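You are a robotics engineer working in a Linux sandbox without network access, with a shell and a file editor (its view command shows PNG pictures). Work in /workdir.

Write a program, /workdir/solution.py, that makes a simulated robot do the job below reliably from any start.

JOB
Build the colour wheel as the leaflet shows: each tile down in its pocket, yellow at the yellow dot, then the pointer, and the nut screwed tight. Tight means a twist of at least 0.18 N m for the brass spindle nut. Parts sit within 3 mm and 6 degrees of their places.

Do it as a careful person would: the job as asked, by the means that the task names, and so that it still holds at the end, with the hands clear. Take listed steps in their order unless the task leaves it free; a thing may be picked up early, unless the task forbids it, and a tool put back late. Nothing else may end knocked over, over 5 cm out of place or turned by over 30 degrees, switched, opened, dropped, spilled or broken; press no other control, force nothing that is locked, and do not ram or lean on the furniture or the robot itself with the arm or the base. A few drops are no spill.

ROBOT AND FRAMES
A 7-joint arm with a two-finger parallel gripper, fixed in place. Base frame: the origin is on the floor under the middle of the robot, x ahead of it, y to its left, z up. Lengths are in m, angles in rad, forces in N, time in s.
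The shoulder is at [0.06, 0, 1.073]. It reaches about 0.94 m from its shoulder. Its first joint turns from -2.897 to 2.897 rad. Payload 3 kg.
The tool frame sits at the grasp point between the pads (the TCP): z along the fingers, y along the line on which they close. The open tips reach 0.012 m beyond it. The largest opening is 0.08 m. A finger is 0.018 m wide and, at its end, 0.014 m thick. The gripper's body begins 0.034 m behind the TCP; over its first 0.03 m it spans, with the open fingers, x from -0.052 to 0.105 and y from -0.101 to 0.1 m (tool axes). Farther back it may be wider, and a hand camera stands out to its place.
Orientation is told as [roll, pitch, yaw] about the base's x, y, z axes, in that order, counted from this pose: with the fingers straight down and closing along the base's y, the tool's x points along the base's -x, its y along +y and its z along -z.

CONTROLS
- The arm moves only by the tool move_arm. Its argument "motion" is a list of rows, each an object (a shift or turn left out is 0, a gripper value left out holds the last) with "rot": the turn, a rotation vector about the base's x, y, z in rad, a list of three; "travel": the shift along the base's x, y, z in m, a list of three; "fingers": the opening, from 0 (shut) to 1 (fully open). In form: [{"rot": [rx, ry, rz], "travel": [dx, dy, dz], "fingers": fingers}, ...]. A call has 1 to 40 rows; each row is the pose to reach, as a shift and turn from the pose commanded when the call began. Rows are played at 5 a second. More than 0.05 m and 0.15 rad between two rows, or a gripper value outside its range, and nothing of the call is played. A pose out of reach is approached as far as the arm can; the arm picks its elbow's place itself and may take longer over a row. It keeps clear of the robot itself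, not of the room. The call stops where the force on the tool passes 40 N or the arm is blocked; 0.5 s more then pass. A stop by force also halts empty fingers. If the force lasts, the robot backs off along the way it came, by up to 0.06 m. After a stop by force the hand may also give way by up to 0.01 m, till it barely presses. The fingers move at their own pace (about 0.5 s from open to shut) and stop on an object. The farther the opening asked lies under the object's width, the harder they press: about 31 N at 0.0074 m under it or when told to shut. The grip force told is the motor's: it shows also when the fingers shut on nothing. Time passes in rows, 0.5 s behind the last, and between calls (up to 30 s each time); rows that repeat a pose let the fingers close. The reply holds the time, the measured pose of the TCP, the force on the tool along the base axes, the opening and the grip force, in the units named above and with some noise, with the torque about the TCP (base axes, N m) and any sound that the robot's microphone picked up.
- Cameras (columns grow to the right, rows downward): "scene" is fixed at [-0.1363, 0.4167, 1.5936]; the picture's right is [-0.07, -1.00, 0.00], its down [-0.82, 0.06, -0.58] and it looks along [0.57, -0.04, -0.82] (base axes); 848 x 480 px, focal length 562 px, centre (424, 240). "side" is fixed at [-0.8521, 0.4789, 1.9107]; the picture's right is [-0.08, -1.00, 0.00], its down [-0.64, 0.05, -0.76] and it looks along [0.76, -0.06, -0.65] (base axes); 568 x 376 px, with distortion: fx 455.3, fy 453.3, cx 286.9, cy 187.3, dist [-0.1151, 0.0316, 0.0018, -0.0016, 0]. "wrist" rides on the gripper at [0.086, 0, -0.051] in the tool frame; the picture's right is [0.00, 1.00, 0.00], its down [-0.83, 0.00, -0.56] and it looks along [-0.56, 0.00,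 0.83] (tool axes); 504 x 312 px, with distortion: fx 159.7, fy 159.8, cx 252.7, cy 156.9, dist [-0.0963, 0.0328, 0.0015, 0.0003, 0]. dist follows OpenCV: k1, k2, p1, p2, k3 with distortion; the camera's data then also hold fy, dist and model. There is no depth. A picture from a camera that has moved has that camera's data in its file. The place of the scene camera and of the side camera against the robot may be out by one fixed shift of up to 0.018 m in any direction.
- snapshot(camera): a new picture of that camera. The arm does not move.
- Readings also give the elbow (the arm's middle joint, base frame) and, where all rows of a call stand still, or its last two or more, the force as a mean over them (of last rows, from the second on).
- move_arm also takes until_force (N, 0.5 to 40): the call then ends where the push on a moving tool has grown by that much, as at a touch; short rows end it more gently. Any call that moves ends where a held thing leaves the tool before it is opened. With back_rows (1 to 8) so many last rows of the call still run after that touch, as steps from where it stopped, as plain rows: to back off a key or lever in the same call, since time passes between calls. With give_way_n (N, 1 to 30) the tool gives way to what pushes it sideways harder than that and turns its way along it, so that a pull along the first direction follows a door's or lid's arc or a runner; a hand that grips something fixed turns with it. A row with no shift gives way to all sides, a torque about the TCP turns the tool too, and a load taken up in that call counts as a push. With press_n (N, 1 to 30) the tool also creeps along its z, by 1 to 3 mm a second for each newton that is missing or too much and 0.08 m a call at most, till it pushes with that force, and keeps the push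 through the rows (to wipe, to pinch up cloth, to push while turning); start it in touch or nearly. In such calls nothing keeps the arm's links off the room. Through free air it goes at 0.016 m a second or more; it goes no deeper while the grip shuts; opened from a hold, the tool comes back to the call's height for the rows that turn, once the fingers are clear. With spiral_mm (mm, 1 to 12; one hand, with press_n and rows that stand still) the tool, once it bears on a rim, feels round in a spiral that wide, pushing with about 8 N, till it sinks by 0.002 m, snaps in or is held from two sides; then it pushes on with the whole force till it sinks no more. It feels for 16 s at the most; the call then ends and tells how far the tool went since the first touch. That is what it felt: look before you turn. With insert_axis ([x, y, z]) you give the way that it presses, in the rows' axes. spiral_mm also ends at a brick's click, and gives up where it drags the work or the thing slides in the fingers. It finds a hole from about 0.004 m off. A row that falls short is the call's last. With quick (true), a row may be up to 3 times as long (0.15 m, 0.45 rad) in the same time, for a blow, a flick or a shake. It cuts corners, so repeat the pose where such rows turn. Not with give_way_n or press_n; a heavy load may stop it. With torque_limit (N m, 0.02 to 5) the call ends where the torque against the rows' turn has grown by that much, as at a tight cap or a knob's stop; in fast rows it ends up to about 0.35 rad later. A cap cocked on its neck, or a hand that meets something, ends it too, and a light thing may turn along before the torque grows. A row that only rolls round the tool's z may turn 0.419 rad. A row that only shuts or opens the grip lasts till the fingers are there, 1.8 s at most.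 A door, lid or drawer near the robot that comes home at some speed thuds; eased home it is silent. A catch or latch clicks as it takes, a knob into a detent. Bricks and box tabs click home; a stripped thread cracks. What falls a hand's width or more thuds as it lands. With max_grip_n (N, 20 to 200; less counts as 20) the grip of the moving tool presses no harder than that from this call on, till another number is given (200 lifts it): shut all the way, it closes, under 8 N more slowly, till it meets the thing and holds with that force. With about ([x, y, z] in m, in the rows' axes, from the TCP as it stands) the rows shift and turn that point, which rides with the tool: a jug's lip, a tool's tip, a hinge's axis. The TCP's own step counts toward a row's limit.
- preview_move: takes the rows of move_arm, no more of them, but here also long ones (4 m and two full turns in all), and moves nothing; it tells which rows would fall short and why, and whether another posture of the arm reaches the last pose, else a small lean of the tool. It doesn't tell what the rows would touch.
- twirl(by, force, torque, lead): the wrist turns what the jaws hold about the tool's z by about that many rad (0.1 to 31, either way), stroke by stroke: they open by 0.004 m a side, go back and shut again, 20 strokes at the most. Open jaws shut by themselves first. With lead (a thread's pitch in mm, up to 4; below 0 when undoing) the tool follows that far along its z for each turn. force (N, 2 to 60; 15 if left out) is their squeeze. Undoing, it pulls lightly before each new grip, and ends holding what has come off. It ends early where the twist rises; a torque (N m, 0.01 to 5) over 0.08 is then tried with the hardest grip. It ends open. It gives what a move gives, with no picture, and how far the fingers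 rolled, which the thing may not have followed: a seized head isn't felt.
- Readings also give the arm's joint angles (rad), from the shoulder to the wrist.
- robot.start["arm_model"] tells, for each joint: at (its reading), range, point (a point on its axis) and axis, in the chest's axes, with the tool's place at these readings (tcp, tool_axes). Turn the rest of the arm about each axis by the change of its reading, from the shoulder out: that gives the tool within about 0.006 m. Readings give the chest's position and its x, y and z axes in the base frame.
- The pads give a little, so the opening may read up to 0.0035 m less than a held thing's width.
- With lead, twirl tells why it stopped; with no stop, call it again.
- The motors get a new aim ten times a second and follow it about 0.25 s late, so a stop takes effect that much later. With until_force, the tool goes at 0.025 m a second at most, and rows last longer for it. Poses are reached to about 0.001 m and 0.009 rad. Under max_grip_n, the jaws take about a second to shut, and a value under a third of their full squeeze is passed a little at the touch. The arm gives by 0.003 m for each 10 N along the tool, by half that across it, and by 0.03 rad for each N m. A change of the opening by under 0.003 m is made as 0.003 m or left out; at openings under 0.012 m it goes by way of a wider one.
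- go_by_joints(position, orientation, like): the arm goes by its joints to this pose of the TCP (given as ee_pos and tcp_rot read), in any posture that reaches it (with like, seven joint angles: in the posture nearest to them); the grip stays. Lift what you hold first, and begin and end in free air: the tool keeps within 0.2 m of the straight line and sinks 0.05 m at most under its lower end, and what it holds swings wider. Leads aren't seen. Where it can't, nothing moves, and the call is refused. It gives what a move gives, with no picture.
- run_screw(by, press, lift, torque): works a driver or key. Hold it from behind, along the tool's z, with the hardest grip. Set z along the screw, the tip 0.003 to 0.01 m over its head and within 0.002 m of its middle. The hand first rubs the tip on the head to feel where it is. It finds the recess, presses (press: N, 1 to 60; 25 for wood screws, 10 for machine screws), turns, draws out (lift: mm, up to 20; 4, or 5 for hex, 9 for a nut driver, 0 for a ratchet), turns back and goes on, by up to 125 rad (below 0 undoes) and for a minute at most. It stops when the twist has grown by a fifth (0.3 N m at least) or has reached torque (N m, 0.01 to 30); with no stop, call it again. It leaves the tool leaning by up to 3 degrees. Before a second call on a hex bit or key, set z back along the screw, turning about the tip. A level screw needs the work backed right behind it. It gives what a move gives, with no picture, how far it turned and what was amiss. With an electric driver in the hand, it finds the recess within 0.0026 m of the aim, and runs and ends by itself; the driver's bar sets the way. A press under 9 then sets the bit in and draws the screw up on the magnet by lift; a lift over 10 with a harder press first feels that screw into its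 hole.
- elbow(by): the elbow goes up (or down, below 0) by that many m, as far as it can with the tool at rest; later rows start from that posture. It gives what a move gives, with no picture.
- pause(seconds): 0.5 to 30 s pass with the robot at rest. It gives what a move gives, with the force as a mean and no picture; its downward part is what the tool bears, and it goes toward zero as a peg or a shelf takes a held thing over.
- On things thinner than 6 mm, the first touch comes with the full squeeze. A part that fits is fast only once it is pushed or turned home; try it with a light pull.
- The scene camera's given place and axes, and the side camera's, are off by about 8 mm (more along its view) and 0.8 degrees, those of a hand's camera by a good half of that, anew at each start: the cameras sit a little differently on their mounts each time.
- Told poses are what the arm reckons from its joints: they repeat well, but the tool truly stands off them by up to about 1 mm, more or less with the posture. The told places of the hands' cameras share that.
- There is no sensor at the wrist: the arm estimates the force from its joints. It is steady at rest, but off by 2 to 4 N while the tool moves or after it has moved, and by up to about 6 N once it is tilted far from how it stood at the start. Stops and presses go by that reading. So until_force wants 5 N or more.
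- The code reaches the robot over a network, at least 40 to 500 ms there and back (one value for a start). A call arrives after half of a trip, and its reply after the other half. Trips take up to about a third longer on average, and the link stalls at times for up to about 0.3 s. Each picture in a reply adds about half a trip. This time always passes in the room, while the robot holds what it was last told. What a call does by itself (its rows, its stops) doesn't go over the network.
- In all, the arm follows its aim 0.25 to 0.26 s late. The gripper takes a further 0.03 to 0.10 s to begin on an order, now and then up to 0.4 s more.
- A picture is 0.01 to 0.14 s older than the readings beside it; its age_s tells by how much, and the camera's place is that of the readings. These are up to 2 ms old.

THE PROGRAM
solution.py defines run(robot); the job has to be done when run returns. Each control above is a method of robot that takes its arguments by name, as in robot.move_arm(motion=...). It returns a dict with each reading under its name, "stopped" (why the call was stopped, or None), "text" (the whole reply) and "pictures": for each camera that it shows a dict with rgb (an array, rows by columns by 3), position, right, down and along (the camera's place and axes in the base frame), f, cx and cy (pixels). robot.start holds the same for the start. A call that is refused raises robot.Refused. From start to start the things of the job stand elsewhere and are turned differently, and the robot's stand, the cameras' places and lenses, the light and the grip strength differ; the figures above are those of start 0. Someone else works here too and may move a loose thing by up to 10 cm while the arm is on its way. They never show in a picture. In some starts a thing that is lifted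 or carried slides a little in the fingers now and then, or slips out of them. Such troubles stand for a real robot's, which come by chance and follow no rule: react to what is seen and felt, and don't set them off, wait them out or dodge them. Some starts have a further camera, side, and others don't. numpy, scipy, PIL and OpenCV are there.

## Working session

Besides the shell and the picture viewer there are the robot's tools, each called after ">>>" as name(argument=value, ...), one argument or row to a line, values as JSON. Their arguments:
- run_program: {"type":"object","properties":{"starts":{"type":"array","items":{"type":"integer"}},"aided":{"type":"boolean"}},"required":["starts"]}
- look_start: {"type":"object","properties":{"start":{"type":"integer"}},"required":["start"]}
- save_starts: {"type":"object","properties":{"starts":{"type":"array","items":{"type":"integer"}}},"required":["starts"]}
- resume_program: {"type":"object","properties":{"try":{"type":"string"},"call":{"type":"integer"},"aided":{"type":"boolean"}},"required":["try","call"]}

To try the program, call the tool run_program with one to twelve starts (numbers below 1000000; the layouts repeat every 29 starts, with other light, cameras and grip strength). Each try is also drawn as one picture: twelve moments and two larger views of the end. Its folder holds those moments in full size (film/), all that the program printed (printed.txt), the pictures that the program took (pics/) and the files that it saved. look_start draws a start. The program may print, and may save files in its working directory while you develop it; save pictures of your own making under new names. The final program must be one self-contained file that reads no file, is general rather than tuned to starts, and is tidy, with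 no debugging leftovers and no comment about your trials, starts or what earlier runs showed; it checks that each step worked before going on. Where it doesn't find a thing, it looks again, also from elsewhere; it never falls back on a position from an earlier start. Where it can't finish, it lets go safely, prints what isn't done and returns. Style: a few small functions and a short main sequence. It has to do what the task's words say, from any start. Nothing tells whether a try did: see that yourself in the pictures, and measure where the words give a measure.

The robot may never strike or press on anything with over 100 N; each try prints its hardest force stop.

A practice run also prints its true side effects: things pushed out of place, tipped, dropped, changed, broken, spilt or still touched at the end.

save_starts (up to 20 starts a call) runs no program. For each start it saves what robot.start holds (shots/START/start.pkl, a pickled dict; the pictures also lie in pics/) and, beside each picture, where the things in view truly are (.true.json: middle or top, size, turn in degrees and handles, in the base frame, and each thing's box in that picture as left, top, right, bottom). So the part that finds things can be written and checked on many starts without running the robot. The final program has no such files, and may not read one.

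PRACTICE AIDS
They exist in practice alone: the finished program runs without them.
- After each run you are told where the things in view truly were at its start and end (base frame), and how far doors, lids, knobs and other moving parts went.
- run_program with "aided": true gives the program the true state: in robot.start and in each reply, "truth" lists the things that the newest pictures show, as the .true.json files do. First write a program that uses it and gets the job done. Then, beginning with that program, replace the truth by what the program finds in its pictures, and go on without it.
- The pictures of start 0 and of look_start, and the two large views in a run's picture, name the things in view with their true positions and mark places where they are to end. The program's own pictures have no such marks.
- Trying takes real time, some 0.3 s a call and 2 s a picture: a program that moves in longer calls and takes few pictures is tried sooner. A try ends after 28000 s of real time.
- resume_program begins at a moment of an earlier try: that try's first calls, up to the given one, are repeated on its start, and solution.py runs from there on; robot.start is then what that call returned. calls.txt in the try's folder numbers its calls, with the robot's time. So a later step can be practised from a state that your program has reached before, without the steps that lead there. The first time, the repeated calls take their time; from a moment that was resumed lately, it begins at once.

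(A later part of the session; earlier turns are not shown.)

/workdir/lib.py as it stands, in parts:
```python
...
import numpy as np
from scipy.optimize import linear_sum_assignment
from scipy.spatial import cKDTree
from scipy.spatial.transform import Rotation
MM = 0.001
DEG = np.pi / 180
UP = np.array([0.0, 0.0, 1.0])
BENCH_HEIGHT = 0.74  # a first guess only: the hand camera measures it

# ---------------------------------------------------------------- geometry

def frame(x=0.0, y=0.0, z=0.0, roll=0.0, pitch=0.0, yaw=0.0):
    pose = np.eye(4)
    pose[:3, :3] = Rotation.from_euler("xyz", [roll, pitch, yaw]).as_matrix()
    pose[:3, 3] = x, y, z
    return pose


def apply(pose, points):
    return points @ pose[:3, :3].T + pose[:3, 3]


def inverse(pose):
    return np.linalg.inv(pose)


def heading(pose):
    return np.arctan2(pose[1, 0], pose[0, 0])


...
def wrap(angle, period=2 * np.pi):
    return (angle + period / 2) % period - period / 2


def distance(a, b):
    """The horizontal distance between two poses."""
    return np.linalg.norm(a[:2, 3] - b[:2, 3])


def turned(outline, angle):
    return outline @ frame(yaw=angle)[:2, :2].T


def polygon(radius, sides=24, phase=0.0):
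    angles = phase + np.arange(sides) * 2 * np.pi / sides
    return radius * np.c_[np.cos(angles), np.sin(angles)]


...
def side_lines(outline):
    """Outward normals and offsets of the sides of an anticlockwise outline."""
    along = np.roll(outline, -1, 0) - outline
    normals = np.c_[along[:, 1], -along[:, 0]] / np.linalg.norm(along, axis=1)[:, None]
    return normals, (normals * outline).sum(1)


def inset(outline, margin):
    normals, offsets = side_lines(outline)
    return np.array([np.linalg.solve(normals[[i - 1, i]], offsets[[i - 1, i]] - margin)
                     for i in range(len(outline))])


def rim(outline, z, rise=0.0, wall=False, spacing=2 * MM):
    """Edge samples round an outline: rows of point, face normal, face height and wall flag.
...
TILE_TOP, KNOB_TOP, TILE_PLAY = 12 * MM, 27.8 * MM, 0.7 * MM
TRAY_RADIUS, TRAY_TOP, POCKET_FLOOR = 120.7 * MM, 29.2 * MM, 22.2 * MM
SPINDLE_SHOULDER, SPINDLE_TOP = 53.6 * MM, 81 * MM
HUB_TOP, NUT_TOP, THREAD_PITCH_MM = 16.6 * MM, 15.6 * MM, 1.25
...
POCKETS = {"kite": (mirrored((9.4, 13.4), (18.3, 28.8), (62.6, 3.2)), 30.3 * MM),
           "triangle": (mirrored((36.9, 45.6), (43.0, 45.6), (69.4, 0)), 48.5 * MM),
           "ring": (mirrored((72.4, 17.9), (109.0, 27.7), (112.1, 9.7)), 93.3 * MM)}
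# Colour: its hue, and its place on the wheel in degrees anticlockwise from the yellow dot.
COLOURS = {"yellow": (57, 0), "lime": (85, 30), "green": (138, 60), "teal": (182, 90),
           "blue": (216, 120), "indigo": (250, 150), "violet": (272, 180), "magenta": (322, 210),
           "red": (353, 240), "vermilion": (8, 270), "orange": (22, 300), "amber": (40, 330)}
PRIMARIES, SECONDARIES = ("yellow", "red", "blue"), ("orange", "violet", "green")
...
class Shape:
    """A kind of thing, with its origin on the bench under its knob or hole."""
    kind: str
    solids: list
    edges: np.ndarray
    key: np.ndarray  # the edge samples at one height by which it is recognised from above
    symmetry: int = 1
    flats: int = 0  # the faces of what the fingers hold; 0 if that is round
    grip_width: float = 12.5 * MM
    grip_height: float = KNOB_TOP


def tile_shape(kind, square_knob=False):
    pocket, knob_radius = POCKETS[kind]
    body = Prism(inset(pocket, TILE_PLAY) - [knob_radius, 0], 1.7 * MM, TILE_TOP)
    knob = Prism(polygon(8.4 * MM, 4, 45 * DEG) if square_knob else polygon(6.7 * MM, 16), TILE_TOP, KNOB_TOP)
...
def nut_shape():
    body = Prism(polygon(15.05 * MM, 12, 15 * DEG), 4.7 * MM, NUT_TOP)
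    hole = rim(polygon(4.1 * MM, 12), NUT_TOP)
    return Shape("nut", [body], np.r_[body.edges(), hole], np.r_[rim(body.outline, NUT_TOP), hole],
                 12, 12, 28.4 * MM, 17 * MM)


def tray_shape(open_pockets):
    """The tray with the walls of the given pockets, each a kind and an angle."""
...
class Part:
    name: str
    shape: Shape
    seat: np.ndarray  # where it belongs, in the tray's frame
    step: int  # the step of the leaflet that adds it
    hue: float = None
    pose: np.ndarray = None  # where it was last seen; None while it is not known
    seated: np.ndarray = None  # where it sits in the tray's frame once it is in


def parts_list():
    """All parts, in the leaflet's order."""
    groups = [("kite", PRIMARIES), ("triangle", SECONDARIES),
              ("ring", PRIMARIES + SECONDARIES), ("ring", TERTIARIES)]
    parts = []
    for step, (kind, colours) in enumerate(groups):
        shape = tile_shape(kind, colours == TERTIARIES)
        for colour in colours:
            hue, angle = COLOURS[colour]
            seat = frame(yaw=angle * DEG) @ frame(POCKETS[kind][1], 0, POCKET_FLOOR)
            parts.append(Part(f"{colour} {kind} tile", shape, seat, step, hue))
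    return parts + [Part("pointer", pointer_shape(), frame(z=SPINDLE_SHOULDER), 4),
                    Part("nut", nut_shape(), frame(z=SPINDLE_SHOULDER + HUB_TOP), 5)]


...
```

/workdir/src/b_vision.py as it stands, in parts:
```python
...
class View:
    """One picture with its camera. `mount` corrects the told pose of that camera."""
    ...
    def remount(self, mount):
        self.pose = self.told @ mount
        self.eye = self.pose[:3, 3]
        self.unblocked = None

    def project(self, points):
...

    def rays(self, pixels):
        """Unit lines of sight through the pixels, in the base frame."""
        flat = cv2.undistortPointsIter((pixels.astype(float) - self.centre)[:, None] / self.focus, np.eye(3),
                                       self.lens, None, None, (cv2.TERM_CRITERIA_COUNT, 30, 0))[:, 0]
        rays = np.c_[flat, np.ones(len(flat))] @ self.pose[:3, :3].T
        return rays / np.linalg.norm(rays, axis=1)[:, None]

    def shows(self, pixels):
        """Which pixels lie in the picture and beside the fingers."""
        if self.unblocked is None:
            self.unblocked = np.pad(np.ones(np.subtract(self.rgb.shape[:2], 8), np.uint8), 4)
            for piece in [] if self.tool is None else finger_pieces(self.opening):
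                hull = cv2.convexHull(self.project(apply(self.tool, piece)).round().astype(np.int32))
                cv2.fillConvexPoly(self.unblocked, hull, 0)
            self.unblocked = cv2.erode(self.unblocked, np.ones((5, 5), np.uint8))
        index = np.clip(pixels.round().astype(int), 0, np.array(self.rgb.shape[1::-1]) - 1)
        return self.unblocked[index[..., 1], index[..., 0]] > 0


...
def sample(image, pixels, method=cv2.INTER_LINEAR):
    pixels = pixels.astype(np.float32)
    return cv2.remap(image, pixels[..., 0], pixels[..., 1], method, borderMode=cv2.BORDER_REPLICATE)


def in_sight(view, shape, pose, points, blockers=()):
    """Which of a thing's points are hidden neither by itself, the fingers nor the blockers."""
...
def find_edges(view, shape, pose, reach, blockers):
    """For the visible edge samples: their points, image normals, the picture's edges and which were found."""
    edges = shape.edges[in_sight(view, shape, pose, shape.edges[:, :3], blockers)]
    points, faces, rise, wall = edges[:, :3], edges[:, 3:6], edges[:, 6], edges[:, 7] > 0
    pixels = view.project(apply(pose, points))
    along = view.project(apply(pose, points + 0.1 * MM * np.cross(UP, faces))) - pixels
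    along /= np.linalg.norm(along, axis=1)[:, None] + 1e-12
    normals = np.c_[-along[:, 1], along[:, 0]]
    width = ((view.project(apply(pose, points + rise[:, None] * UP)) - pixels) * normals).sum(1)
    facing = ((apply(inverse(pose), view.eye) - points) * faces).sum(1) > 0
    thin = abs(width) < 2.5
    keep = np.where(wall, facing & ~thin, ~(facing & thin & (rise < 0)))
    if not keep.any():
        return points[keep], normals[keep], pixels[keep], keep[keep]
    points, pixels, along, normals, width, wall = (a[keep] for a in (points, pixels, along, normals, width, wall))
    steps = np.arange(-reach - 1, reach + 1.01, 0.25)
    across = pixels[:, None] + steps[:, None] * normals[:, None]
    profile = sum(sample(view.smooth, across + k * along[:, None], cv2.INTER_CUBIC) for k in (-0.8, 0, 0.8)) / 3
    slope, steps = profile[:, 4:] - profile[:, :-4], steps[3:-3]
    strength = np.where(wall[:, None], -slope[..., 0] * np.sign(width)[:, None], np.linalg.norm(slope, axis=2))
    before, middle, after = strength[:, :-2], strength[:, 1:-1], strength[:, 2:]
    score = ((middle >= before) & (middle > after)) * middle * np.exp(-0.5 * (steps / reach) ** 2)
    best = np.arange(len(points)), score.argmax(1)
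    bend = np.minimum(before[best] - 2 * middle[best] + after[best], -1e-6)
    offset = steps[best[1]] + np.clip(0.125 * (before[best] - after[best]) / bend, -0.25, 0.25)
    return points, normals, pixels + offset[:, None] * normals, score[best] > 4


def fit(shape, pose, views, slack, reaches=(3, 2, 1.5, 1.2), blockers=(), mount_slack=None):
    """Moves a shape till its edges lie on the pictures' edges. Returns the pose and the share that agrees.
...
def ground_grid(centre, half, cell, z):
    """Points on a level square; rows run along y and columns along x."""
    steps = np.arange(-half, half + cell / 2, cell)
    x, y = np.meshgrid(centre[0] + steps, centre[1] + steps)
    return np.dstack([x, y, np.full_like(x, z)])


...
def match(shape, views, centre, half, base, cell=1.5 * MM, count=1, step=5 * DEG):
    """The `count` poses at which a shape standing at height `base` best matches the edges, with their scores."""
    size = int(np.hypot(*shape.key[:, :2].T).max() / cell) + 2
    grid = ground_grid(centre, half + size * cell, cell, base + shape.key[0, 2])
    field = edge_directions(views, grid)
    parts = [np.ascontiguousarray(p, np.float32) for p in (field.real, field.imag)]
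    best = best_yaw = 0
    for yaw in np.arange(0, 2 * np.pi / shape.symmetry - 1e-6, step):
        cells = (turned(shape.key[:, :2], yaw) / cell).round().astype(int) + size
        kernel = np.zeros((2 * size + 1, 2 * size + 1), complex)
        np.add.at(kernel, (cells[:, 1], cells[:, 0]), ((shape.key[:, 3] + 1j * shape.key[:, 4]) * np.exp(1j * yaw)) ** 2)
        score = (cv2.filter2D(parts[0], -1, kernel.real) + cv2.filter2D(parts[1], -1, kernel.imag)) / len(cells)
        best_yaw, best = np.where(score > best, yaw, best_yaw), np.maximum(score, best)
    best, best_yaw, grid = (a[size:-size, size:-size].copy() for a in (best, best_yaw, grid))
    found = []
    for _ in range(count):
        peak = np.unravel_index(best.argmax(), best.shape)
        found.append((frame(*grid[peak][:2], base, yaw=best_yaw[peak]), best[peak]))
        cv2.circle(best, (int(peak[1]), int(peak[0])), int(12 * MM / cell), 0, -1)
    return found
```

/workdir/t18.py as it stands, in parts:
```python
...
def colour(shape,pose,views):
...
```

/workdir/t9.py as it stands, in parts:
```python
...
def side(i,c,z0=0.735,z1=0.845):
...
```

```bash
cd /workdir; python3 - <<'EOF'
p='src/a_geometry.py'; s=open(p).read()
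s=s.replace('''# ---------------------------------------------------------------- geometry
''','''class Trouble(Exception):
    """A step did not work out."""


# ---------------------------------------------------------------- geometry
''')
s=s.replace('''def turned(outline, angle):''','''def unit(vectors):
    return vectors / (np.linalg.norm(vectors, axis=-1, keepdims=True) + 1e-12)


def turned(outline, angle):''')
s=s.replace('''    normals = np.c_[along[:, 1], -along[:, 0]] / np.linalg.norm(along, axis=1)[:, None]
''','''    normals = unit(np.c_[along[:, 1], -along[:, 0]])
''')
s=s.replace('''COLOURS = {"yellow": (57, 0), "lime": (85, 30), "green": (138, 60), "teal": (182, 90),
           "blue": (216, 120), "indigo": (250, 150), "violet": (272, 180), "magenta": (322, 210),
           "red": (353, 240), "vermilion": (8, 270), "orange": (22, 300), "amber": (40, 330)}''','''COLOURS = {"yellow": (57, 0), "lime": (84, 30), "green": (135, 60), "teal": (182, 90),
           "blue": (215, 120), "indigo": (243, 150), "violet": (273, 180), "magenta": (322, 210),
           "red": (355, 240), "vermilion": (8, 270), "orange": (23, 300), "amber": (41, 330)}
BRASS_HUE = 42''')
s=s.replace('''    grip_height: float = KNOB_TOP

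''','''    grip_height: float = KNOB_TOP

    def corners(self):
        return np.vstack([solid.corners() for solid in self.solids])

''',1)
s=s.replace('''Part("nut", nut_shape(), frame(z=SPINDLE_SHOULDER + HUB_TOP), 5)]''','''Part("nut", nut_shape(), frame(z=SPINDLE_SHOULDER + HUB_TOP), 5, BRASS_HUE)]''')
s=s.replace('''    seated: np.ndarray = None  # where it sits in the tray's frame once it is in
''','''    seated: bool = False
''')
open(p,'w').write(s)
p='src/b_vision.py'; s=open(p).read()
a=s.index('    def rays(self, pixels):'); b=s.index('    def shows(self')
s=s[:a]+s[b:]
s=s.replace('''    along = view.project(apply(pose, points + 0.1 * MM * np.cross(UP, faces))) - pixels
    along /= np.linalg.norm(along, axis=1)[:, None] + 1e-12
''','''    along = unit(view.project(apply(pose, points + 0.1 * MM * np.cross(UP, faces))) - pixels)
''')
s=s.replace("int(12 * MM / cell), 0, -1)","int(22 * MM / cell), 0, -1)")
s=s.rstrip()+'''


def colour_at(views, shape, pose, points):
    """Hue, saturation and value of some points of a thing, from the views with the least glare."""
    colours = []
    for view in views:
        clear = points[in_sight(view, shape, pose, points)]
        if len(clear) >= 4:
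            colours.append(np.median(sample(view.rgb, view.project(apply(pose, clear))[None])[0], 0))
    if not colours:
        return np.zeros(3)
    colours.sort(key=lambda rgb: rgb.min() / (rgb.max() + 1))
    rgb = np.median(colours[:(len(colours) + 1) // 2], 0)
    return cv2.cvtColor(np.float32([[rgb / 255]]), cv2.COLOR_RGB2HSV)[0, 0].astype(float)


def top_colour(views, shape, pose):
    body = shape.solids[0]
    return colour_at(views, shape, pose, rim(inset(body.outline, 3 * MM), body.high)[:, :3])


def stereo(first, second, bench, cell=2.5 * MM):
    """Points that stand above the bench, from two pictures taken at one height."""
    base = second.eye - first.eye
    grid = apply(frame(*first.eye[:2], bench, yaw=np.arctan2(base[1], base[0])), ground_grid([0, 0], 0.7, cell, 0))
    pixels = [view.project(grid) for view in (first, second)]
    shown = [view.shows(p).astype(np.uint8) for view, p in zip((first, second), pixels)]
    left, right = [np.pad(sample(view.rgb, p) * s[..., None], ((0, 0), (128, 32), (0, 0)))
                   for view, p, s in zip((first, second), pixels, shown)]
    matcher = cv2.StereoSGBM_create(-32, 160, 5, P1=300, P2=2400, disp12MaxDiff=1, uniquenessRatio=15,
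                                    speckleWindowSize=30, speckleRange=2, mode=cv2.STEREO_SGBM_MODE_HH)
    shift = matcher.compute(left, right)[:, 128:-32] / 16
    inner = [cv2.erode(s, np.ones((7, 7), np.uint8), borderValue=0) > 0 for s in shown]
    rows, columns = np.nonzero(inner[0] & (shift > 1))
    shift = shift[rows, columns]
    share = (shift * cell / (np.linalg.norm(base) + shift * cell))[:, None]
    points = grid[rows, columns] * (1 - share) + first.eye * share
    return points[inner[1][rows, np.maximum(columns - shift.round().astype(int), 0)] & (points[:, 2] > bench + 20 * MM)]


def standing_things(rows_of_views, bench):
    """The points above the bench on which several pairs of pictures agree."""
    clouds = [stereo(*pair, bench) for views in rows_of_views for pair in zip(views, views[1:])]
    points = np.vstack(clouds)
    votes = sum(np.isfinite(cKDTree(cloud).query(points, distance_upper_bound=5 * MM)[0]) for cloud in clouds)
    return points[votes >= np.where(points[:, 2] > bench + 45 * MM, 2, 3)]


def shell(points, bench, cell=8 * MM):
    """Points on the top and the sides of the solid that the given points and all below them form."""
    if not len(points):
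        return points
    origin = np.r_[points[:, :2].min(0), bench]
    index = ((points - origin) / cell).round().astype(int)
    solid = np.zeros(index.max(0) + 1, bool)
    solid[tuple(index.T)] = True
    solid = np.logical_or.accumulate(solid[..., ::-1], 2)[..., ::-1]
    return origin + cell * np.argwhere(solid & ~binary_erosion(solid) & (np.arange(solid.shape[2]) * cell > 20 * MM))
'''
open(p,'w').write(s)
p='src/a_geometry.py'; s=open(p).read()
s=s.replace("from scipy.optimize","from scipy.ndimage import binary_erosion\nfrom scipy.optimize").replace("import cKDTree","import Delaunay, cKDTree")
open(p,'w').write(s)
EOF
cat > src/c_arm.py <<'EOF'


# ---------------------------------------------------------------- the arm

SHOULDER = np.array([0.06, 0.0, 1.073])
UPPER_ARM, FOREARM, FOREARM_BEND, WRIST_OFFSET, TOOL_LENGTH = 0.3266, 0.3928, 12.1 * DEG, 0.088, 0.207
FINGERS_DOWN = np.diag([-1.0, 1.0, -1.0, 1.0])
MAX_OPENING = 0.08
WIND_RANGE = (-1.65, 3.3)  # the tool's yaw less the arm's bearing that the last joint allows
TOUCH = 8  # N

# Boxes round the robot, each as its lowest and highest corner in mm.
HAND_BOXES = [((-24, -102, -100), (24, 102, -34)), ((-32, -102, -100), (32, 102, -55)),
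              ((-52, -15, -90), (0, 15, -50)), ((0, -15, -100), (105, 15, -45)), ((-45, -90, -160), (45, 45, -100))]
WRIST_BOXES = [((-48, -46, -52), (132, 46, 82))]
FOREARM_BOXES = [((-330, -56, -55), (0, 130, 55)), ((0, 0, -45), (50, 130, 45))]


def tool_pose(stance):
    return frame(*stance) @ FINGERS_DOWN


def bearing(point):
    return np.arctan2(point[1] - SHOULDER[1], point[0] - SHOULDER[0])


def radius(point):
    return np.linalg.norm(point[:2] - SHOULDER[:2])


def polar_stance(angle, distance_out, z, pitch, wind):
    return np.r_[SHOULDER[:2] + distance_out * np.array([np.cos(angle), np.sin(angle)]), z, 0, pitch, angle + wind]


def stance_of(tool, near_yaw=None):
    """The stance of a tool pose, wound as near to the given yaw as can be, or else within the wrist's range."""
    stance = np.r_[tool[:3, 3], Rotation.from_matrix((tool @ FINGERS_DOWN)[:3, :3]).as_euler("xyz")]
    near_yaw = bearing(stance) + np.mean(WIND_RANGE) if near_yaw is None else near_yaw
    stance[5] = near_yaw + wrap(stance[5] - near_yaw)
    return stance


def raised(stance, by):
    return stance + by * np.eye(6)[2]


def between(start, goal, step):
    """Evenly spaced stances after the start, up to the goal."""
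    count = int(max(np.linalg.norm(goal[:3] - start[:3]) / step, abs(goal[3:] - start[3:]).sum() / 0.14)) + 1
    return np.linspace(start, goal, count + 1)[1:]


def links(tool):
    """The frames of the wrist and the forearm with the elbow up, and the reach that is left."""
    along, flange = tool[:3, 2], tool[:3, 3] - TOOL_LENGTH * tool[:3, 2]
    left = unit(np.cross(UP, flange - SHOULDER))
    hinge = unit(left - along * (left @ along))
    for _ in range(3):
        centre = flange - WRIST_OFFSET * np.cross(along, hinge)
        stretch = np.linalg.norm(centre - SHOULDER)
        dip = np.arccos(min(1, (stretch ** 2 + FOREARM ** 2 - UPPER_ARM ** 2) / (2 * stretch * FOREARM)))
        forearm = Rotation.from_rotvec(left * (dip + FOREARM_BEND)).apply((centre - SHOULDER) / stretch)
        across = np.cross(forearm, along)
        hinge = unit(np.copysign(1, across @ left) * across + 0.2 * (left - along * (left @ along)))
    frames = [np.r_[np.c_[x, hinge, np.cross(x, hinge), centre], [[0, 0, 0, 1]]]
              for x in (np.cross(along, hinge), unit(forearm - hinge * (forearm @ hinge)))]
    return *frames, UPPER_ARM + FOREARM - stretch


def finger_boxes(opening):
    inner = opening / 2 / MM
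    for half, thickness, back, tip in ((9, 16, -8, 12), (11, 28, -34, -8)):
        yield (-half, inner, back), (half, inner + thickness, tip)
        yield (-half, -inner - thickness, back), (half, -inner, tip)


def gaps(stance, points, opening, load=()):
    """How far each point is from the robot. `load` holds the corners of a carried thing, in the tool frame."""
    tool = tool_pose(stance)
    wrist, forearm, _ = links(tool)
    carried = [(np.min(load, 0) / MM, np.max(load, 0) / MM)] if len(load) else []
    nearest = np.full(len(points), np.inf)
    for pose, boxes in ((tool, [*HAND_BOXES, *finger_boxes(opening), *carried]),
                        (wrist, WRIST_BOXES), (forearm, FOREARM_BOXES)):
        local = ((points[:, :3] - pose[:3, 3]) @ pose[:3, :3] / MM).T
        for low, high in boxes:
            nearest = np.minimum(nearest, sum((x - np.clip(x, a, b)) ** 2 for x, a, b in zip(local, low, high)))
    return np.sqrt(nearest) * MM


def reachable(stance):
    return WIND_RANGE[0] < stance[5] - bearing(stance) < WIND_RANGE[1] and links(tool_pose(stance))[2] > 5 * MM


class Arm:
    """Keeps the last reading and the last commanded stance."""

    def __init__(self, robot):
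        self.robot, self.reading, self.mount = robot, robot.start, np.eye(4)
        self.aim = stance_of(self.tool, bearing(self.reading["ee_pos"]) - self.reading["joint angles"][6])

    @property
    def tool(self):
        return tool_pose([*self.reading["ee_pos"], *self.reading["tcp_rot"]])

    @property
    def stance(self):
        return stance_of(self.tool, self.aim[5])

    @property
    def opening(self):
        return self.reading["width"]

    def play(self, stances, opening=None, **options):
        """Plays stances as the rows of one call. Returns why it was stopped, if it was."""
        rows, start = [], frame(*self.aim)
        for stance in stances:
            turn = Rotation.from_matrix((frame(*stance) @ inverse(start))[:3, :3]).as_rotvec()
            rows.append({"travel": (stance[:3] - self.aim[:3]).tolist(), "rot": turn.tolist()})
            if opening is not None:
                rows[-1]["fingers"] = float(np.clip(opening / MAX_OPENING, 0, 1))
        self.reading, self.aim = self.robot.move_arm(motion=rows, **options), stances[-1].copy()
        if self.reading["stopped"]:
            self.aim = self.stance
        return self.reading["stopped"]

    def move(self, goal, opening=None, step=0.04, **options):
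        """Goes straight to a stance. Returns why it was stopped, if it was."""
        path = between(self.aim, goal, step)
        for leg in np.array_split(path, (len(path) + 19) // 20):
            if self.play(leg, opening, **options):
                return self.reading["stopped"]

    def go(self, goal, opening=None, **options):
        """Moves through free air and makes sure that the tool arrives."""
        stopped = self.move(goal, opening, **options)
        if not stopped and (abs(self.reading["joint angles"][4]) > 0.45 or not self.arrived(goal)):
            self.reading = self.robot.elbow(by=0.1)
            self.aim = self.stance
            stopped = self.move(goal, opening, **options)
        if stopped or not self.arrived(goal):
            self.aim = self.stance
            raise Trouble(f"the arm did not get there ({stopped or 'out of reach'})")

    def arrived(self, goal):
        miss = abs(self.stance - goal)
        return miss[:3].max() < 4 * MM and miss[3:].max() < 0.04

    def grip(self, opening):
        self.play([self.aim], opening)

    def look(self):
        return View(self.robot.snapshot(camera="wrist")["pictures"]["wrist"], self.mount, self.tool, self.opening)
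EOF
cat > src/d_bench.py <<'EOF'


# ---------------------------------------------------------------- the bench, and finding things on it

SURVEY_HEIGHT = 0.34
LYING = [3 * MM, 3 * MM, 0, 0, 0, 0.1]  # the slack of a thing that lies flat at a known height


class Bench:
    """What is known of the bench: the tray, the parts, and whatever else stands there."""

    def __init__(self):
        self.parts, self.tray = parts_list(), None
        self.others = np.zeros((0, 3))  # points on things that are not of the kit
        self.area = np.zeros((0, 2))  # places that are known to be on the bench
        self.held = self.grip = None  # the part in the hand, and its pose in the tool frame

    @property
    def height(self):
        return BENCH_HEIGHT if self.tray is None else self.tray[2, 3]

    def tray_model(self):
        return tray_shape([(p.shape.kind, heading(p.seat)) for p in self.parts
                           if p.shape.kind in POCKETS and not p.seated])

    def lying(self, but=None):
        return [p for p in self.parts if p.pose is not None and p not in (but, self.held)]

    def blockers(self, near, but=None):
        """The shapes and poses of the parts that may hide things near a pose."""
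        return [(p.shape, p.pose) for p in self.lying(but) if distance(p.pose, near) < 0.15]

    def obstacles(self, but=None):
        """Points to keep clear of, with the berth that each needs as a fourth column."""
        groups = [(self.others[self.others[:, 2] > self.height + 45 * MM], 8 * MM)]
        groups += [(apply(p.pose, p.shape.corners()), 2.5 * MM) for p in self.lying(but)]
        if self.tray is not None:
            top = rim(polygon(TRAY_RADIUS, 60), TRAY_TOP, spacing=1)[:, :3]
            groups += [(apply(self.tray, top), 2.5 * MM), (apply(self.tray, tray_shape([]).corners()), 6 * MM)]
        return np.vstack([np.c_[points, np.full(len(points), berth)] for points, berth in groups])


def survey(arm, bench, centre):
    """Takes two rows of pictures from high above the kit: one on the near side, one on the far side."""
    angle, out, z = bearing(centre), radius(centre), bench.height + SURVEY_HEIGHT
    sweep, rows = np.linspace(0.39, -0.39, 7) / out, []
    for stances in ([polar_stance(angle + a, out - 0.09, z, 0.5, 0) for a in sweep],
                    [polar_stance(angle - 0.85 * a, out + 0.06, z, 0.75, np.pi) for a in sweep]):
        travel(arm, bench, stances[0], 0)
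        rows.append([])
        for stance in stances:
            arm.go(stance)
            rows[-1].append(arm.look())
    return rows


def sight_tray(robot, bench, attempt):
    """Roughly where the tray is, as a fixed camera sees it."""
    cameras = [name for name in ("scene", "side") if name in robot.start["pictures"]]
    camera = cameras[attempt % len(cameras)]
    view = View(robot.snapshot(camera=camera)["pictures"][camera])
    pose, score = match(bench.tray_model(), [view], [0.3, 0], 0.7, bench.height, 3 * MM, step=10 * DEG)[0]
    if score < 0.3 or not 0.3 < radius(pose[:, 3]) < 0.8:
        raise Trouble(f"the {camera} camera does not show the tray")
    return pose


def measure_tray(arm, bench, rough, high_views):
    """Measures the tray and the hand camera's mount from four sides, and turns the tray's x to the yellow dot."""
    shape = bench.tray_model()
    pose = match(shape, high_views, rough[:2, 3], 0.1, bench.height, 2 * MM, step=3 * DEG)[0][0]
    angle, out, views = bearing(pose[:, 3]), radius(pose[:, 3]), []
    arm.go(polar_stance(angle, out - 0.05, arm.aim[2], 0.45, np.pi))
    for short, height, pitch, wind in ((0.05, 0.19, 0.45, np.pi), (0.03, 0.16, 0, 1.5),
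                                       (0.02, 0.16, 0.4, 0), (0.03, 0.16, 0, -1.5)):
        arm.go(polar_stance(angle, out - short, bench.height + height, pitch, wind))
        views.append(arm.look())
    pose, agreement = fit(shape, pose, views, [0.01, 0.01, 0.01, 0, 0, 0.05], (8, 6, 4, 3, 2, 1.5, 1.2),
                          mount_slack=[5 * MM] * 3 + [0.01] * 3)
    if agreement < 0.75:
        raise Trouble("the tray could not be measured")
    arm.mount = inverse(views[0].told) @ views[0].pose
    dot = rim(polygon(6 * MM, 12), POCKET_FLOOR)[:, :3] + [33 * MM, 0, 0]
    hues = np.array([colour_at(views, shape, pose @ frame(yaw=k * 120 * DEG), dot)[0] for k in range(3)])
    wanted = [COLOURS[colour][0] for colour in ("yellow", "blue", "red")]
    errors = [abs(wrap(np.roll(hues, -k) - wanted, 360)).max() for k in range(3)]
    if min(errors) > 35:
        raise Trouble("the tray's dots could not be read")
    bench.tray = pose @ frame(yaw=np.argmin(errors) * 120 * DEG)
    return views


def sightings(shape, views, centre, half, base, count):
    """The likely poses of a shape, each with its quality and colour."""
    found = []
    for pose, score in match(shape, views, centre, half, base, 2 * MM, count, 7.5 * DEG):
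        pose, agreement = fit(shape, pose, views, LYING)
        if score > 0.45 and agreement > 0.6:
            found.append((pose, score * agreement, top_colour(views, shape, pose)))
    return found


def mismatch(part, pose, quality, colour):
    """How badly a sighting suits a part; over 1 it is not that part."""
    hue, saturation, _ = colour
    if part.hue is None:
        wrong_colour = saturation * colour[2] / 0.25
    else:
        wrong_colour = abs(wrap(hue - part.hue, 360)) / 22 + (saturation < 0.15)
    elsewhere = part.pose is None or distance(pose, part.pose) > 15 * MM
    return wrong_colour + 0.2 * elsewhere + 0.3 * (1 - quality)


def identify(bench, kind, views, centre, half):
    """Looks for the loose parts of one kind, notes where they lie and returns those it found."""
    parts = [p for p in bench.parts if p.shape.kind == kind and not p.seated and p is not bench.held]
    found = sightings(parts[0].shape, views, centre, half, bench.height, len(parts) + 3)
    costs = np.array([[min(mismatch(part, *s), 1) for s in found] for part in parts]).reshape(len(parts), -1)
    pairs = [(parts[i], found[j]) for i, j in zip(*linear_sum_assignment(costs)) if costs[i, j] < 1]
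    for part, (pose, _, _) in pairs:
        part.pose = pose
    return [part for part, _ in pairs]


def find_parts(bench, views):
    for kind in {p.shape.kind for p in bench.parts if not p.seated and p is not bench.held}:
        identify(bench, kind, views, bench.tray[:2, 3], 0.6)


def explore(arm, bench, attempt):
    """Finds the tray, the parts, and what else stands in the arm's way."""
    rough = sight_tray(arm.robot, bench, attempt)
    rows = survey(arm, bench, rough[:, 3])
    high_views = rows[0] + rows[1]
    low_views = measure_tray(arm, bench, rough, high_views)
    for view in high_views:
        view.remount(arm.mount)
    find_parts(bench, high_views + low_views)
    bench.area = np.array([p.pose[:2, 3] for p in bench.lying()] + list(bench.tray[:2, 3] + polygon(TRAY_RADIUS)))
    points = standing_things(rows, bench.height)
    of_the_kit = cKDTree(bench.area).query(points[:, :2])[0] < 35 * MM
    on_the_tray = np.linalg.norm(points[:, :2] - bench.tray[:2, 3], axis=1) < TRAY_RADIUS
    bench.others = shell(points[~on_the_tray & ~(of_the_kit & (points[:, 2] < bench.height + 45 * MM))], bench.height)
EOF
cat > src/e_plan.py <<'EOF'


# ---------------------------------------------------------------- planning

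PICK_HOVER, PLACE_HOVER = 60 * MM, 40 * MM
RELEASE_GAP = 10 * MM  # by how much the fingers open to let go


@dataclass
class Grasp:
    """How a part is taken: the tool's yaw against it, its lean about the closing line and its shift along it."""
    yaw: float
    pitch: float = 0.0
    shift: float = 0.0

    def opening(self, shape):
        return shape.grip_width + 24 * MM + 1.5 * abs(self.shift)

    def tool(self, shape, shut=False):
        """The tool in the part's frame. A leaning tool holds with the corners of its tips."""
        lean = np.sin(self.pitch)
        offset = frame(10 * MM * lean, 0 if shut else self.shift, shape.grip_height + 3 * MM * abs(lean))
        return frame(yaw=self.yaw) @ offset @ frame(pitch=self.pitch) @ FINGERS_DOWN


def clearance(stance, obstacles, opening, load=()):
    near = obstacles[np.linalg.norm(obstacles[:, :2] - stance[:2], axis=1) < 0.4]
    return np.min(gaps(stance, near, opening, load) - near[:, 3], initial=1)


def hazard(bench, obstacles, stance, opening):
    """How cramped it is to come down to a stance; infinite where it cannot be done."""
    if not reachable(stance):
        return np.inf
    room = min(clearance(raised(stance, by), obstacles, opening) for by in (0, PICK_HOVER / 2, PICK_HOVER))
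    if room <= 0:
        return np.inf
    # Low things may carry pins too thin to be seen, so the hand had better not pass over them.
    others = bench.others[np.linalg.norm(bench.others[:, :2] - stance[:2], axis=1) < 0.25]
    others = np.c_[others[:, :2], np.maximum(others[:, 2], bench.height + 0.09)]
    return np.log1p(np.exp(-gaps(stance, others, opening) / (12 * MM)).sum()) + 3 * np.exp(-room / (6 * MM))


def pick_options(bench, part, pose, pitches):
    """The grasps by which a part at this pose can be picked up, each with its cost, the best first."""
    obstacles, options = bench.obstacles(part), []
    yaws = np.arange(0, 360, 360 / (part.shape.flats or 36)) * DEG
    for grasp in itertools.starmap(Grasp, itertools.product(yaws, pitches, (0, -25 * MM, 25 * MM))):
        stance = stance_of(pose @ grasp.tool(part.shape))
        cost = hazard(bench, obstacles, stance, grasp.opening(part.shape))
        if np.isfinite(cost):
            strain = 3 * np.exp(-links(tool_pose(stance))[2] / (10 * MM))
            options.append((cost + strain + 2 * abs(grasp.pitch) + 100 * abs(grasp.shift), grasp))
    return sorted(options, key=lambda option: option[0])


def direct_grasp(bench, part, pose):
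    """The best upright grasp that takes a part from this pose to its seat, or None."""
    obstacles, best = bench.obstacles(part), (np.inf, None)
    for cost, grasp in pick_options(bench, part, pose, [0]):
        if cost < best[0]:
            start, end = (stance_of(p @ grasp.tool(part.shape, True)) for p in (pose, bench.tray @ part.seat))
            cost += hazard(bench, obstacles, end, part.shape.grip_width + RELEASE_GAP) + 0.3 * abs(end[5] - start[5])
            cost += 0.3 * abs(end[5] - bearing(end) - np.mean(WIND_RANGE))
            best = min(best, (cost, grasp), key=lambda option: option[0])
    return best[1]


def bench_spots(bench, spacing):
    """A grid of places on the bench, among the parts."""
    grid = ground_grid(bench.tray[:2, 3], 0.6, spacing, bench.height).reshape(-1, 3)
    return grid[Delaunay(bench.area).find_simplex(grid[:, :2]) >= 0]


def free_spot(bench, part, grip, tool):
    """A pose on the bench where a part held in this grip can be put down, and from which it can be seated."""
    obstacles, size = bench.obstacles(part), np.hypot(*part.shape.corners()[:, :2].T).max()
    spots = bench_spots(bench, 20 * MM)
    spots = spots[cKDTree(np.r_[obstacles[:, :2], bench.others[:, :2]]).query(spots[:, :2])[0] > size + 12 * MM]
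    spots = [s for s in spots if np.linalg.norm(s - bench.tray[:3, 3]) > TRAY_RADIUS and radius(s) < 0.77]
    for turn in (0, 0.5, -0.5, 1, -1):
        for spot in sorted(spots, key=lambda s: np.linalg.norm(s - tool[:3, 3]))[:40]:
            pose = frame(*spot, yaw=heading(tool @ grip) + bearing(spot) - bearing(tool[:, 3]) + turn)
            stance = stance_of(pose @ inverse(grip))
            if hazard(bench, obstacles, stance, part.shape.grip_width + RELEASE_GAP) < 4 and direct_grasp(bench, part, pose):
                return pose
    raise Trouble(f"there is no free spot for the {part.name}")


def routes(bench, start, goal):
    """Ways between two stances, the low and short ones first. Those with a stop turn the hand there."""
    stops = [] if bench.tray is None else sorted(
        bench_spots(bench, 50 * MM)[:, :2], key=lambda s: np.linalg.norm(s - start[:2]) + np.linalg.norm(s - goal[:2]))
    for z in sorted({max(start[2], goal[2], bench.height + h) for h in (0.088, 0.13, 0.2, SURVEY_HEIGHT)}):
        up, over = raised(start, z - start[2]), raised(goal, z - goal[2])
        yield [start, up, over, goal]
        for stop in stops:
            yield [start, up, np.r_[stop, up[2:]], np.r_[stop, over[2:]], over, goal]


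def travel(arm, bench, goal, opening=None):
    """Brings the tool to a stance by a way that is clear."""
    obstacles, width = bench.obstacles(), max(arm.opening, opening or 0)
    load = () if bench.held is None else apply(bench.grip, bench.held.shape.corners())
    needed = min(4 * MM, *(clearance(s, obstacles, width, load) - 1 * MM for s in (arm.aim, goal)))
    for route in routes(bench, arm.aim, goal):
        legs = [(a, b) for a, b in zip(route, route[1:]) if abs(a - b).max() > 3 * MM or b is goal]
        stances = np.vstack([between(a, b, 15 * MM) for a, b in legs])
        if all(links(tool_pose(s))[2] > 0 and clearance(s, obstacles, width, load) > needed
               for s in [*stances[::5], *stances]):
            for _, stance in legs:
                arm.go(stance, opening)
            return
    raise Trouble("there is no clear way for the arm")
EOF
cat src/a_geometry.py src/b_vision.py src/c_arm.py src/d_bench.py src/e_plan.py > lib.py
cat > t19.py <<'EOF'
from dev import *
# wrist-centre model against the joint readings
import re,ast
for st in (21,22):
    pass
P,m=pickle.load(open('cal_21.pkl','rb')); V=wrist('008_start21',mount=m,opening=0)[1:]
b=Bench(); b.tray=P
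t=time.time(); find_parts(b,V); print(time.time()-t,[p.name for p in b.parts if p.pose is None])
b.area = np.array([p.pose[:2, 3] for p in b.lying()] + list(b.tray[:2, 3] + polygon(TRAY_RADIUS)))
t=time.time(); points=standing_things([V[:7],V[7:14]],b.height); print(time.time()-t)
of_the_kit = cKDTree(b.area).query(points[:, :2])[0] < 35 * MM
on_the_tray = np.linalg.norm(points[:, :2] - b.tray[:2, 3], axis=1) < TRAY_RADIUS
pts=points[~on_the_tray & ~(of_the_kit & (points[:, 2] < b.height + 45 * MM))]
b.others=shell(pts,b.height); print(len(b.others))
pickle.dump((apply(inverse(P),pts),{p.name:inverse(P)@p.pose for p in b.parts}),open('room21.pkl','wb'))
for p in b.parts:
    t=time.time(); g=direct_grasp(b,p,p.pose); print(p.name,g,round(time.time()-t,2))
    if g is None:
        o=pick_options(b,p,p.pose,np.arange(-45,46,7.5)*DEG); print('   ',len(o),o[:2],round(time.time()-t,2))
EOF
python3 t19.py
```

```text
24.92288589477539 []
7.287461042404175
5538
yellow kite tile None 0.74
    809 [(np.float64(2.896555506911559), Grasp(yaw=np.float64(4.1887902047863905), pitch=np.float64(0.0), shift=0)), (np.float64(2.922363176397401), Grasp(yaw=np.float64(4.014257279586958), pitch=np.float64(0.0), shift=0))] 6.57
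red kite tile None 0.59
    236 [(np.float64(4.288047128734578), Grasp(yaw=np.float64(0.6981317007977318), pitch=np.float64(-0.1308996938995747), shift=0)), (np.float64(4.338893889099222), Grasp(yaw=np.float64(0.5235987755982988), pitch=np.float64(-0.1308996938995747), shift=0))] 4.67
blue kite tile None 0.67
    1027 [(np.float64(1.3817068850885312), Grasp(yaw=np.float64(5.585053606381854), pitch=np.float64(-0.5235987755982988), shift=0)), (np.float64(1.3849722479993214), Grasp(yaw=np.float64(5.759586531581287), pitch=np.float64(-0.39269908169872414), shift=0))] 5.35
orange triangle tile Grasp(yaw=np.float64(0.5235987755982988), pitch=0, shift=0) 0.52
violet triangle tile Grasp(yaw=np.float64(5.934119456780721), pitch=0, shift=0) 0.51
green triangle tile Grasp(yaw=np.float64(5.759586531581287), pitch=0, shift=0) 0.49
yellow ring tile Grasp(yaw=np.float64(0.3490658503988659), pitch=0, shift=0) 0.73
red ring tile None 0.05
    16 [(np.float64(6.61452869503056), Grasp(yaw=np.float64(0.6981317007977318), pitch=np.float64(-0.7853981633974483), shift=0)), (np.float64(6.637943469819598), Grasp(yaw=np.float64(3.839724354387525), pitch=np.float64(0.7853981633974483), shift=0))] 0.94
blue ring tile Grasp(yaw=np.float64(5.235987755982989), pitch=0, shift=-0.025) 0.17
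orange ring tile Grasp(yaw=np.float64(0.8726646259971648), pitch=0, shift=0) 0.78
violet ring tile None 0.06
    169 [(np.float64(2.9195592259928493), Grasp(yaw=np.float64(0.17453292519943295), pitch=np.float64(-0.39269908169872414), shift=0)), (np.float64(3.145267682410911), Grasp(yaw=np.float64(0.0), pitch=np.float64(-0.39269908169872414), shift=0))] 2.25
green ring tile Grasp(yaw=np.float64(5.585053606381854), pitch=0, shift=0) 0.75
amber ring tile Grasp(yaw=np.float64(0.0), pitch=0, shift=0) 0.05
vermilion ring tile Grasp(yaw=np.float64(0.0), pitch=0, shift=0) 0.08
magenta ring tile Grasp(yaw=np.float64(3.141592653589793), pitch=0, shift=0) 0.09
indigo ring tile Grasp(yaw=np.float64(3.141592653589793), pitch=0, shift=0) 0.1
teal ring tile Grasp(yaw=np.float64(0.0), pitch=0, shift=0) 0.15
lime ring tile Grasp(yaw=np.float64(0.0), pitch=0, shift=0) 0.11
pointer None 0.06
    12 [(np.float64(8.752595257946746), Grasp(yaw=np.float64(4.363323129985824), pitch=np.float64(-0.7853981633974483), shift=0)), (np.float64(9.31016626447847), Grasp(yaw=np.float64(0.6981317007977318), pitch=np.float64(0.6544984694978736), shift=0.025))] 0.93
nut Grasp(yaw=np.float64(0.0), pitch=0, shift=0) 0.12
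```

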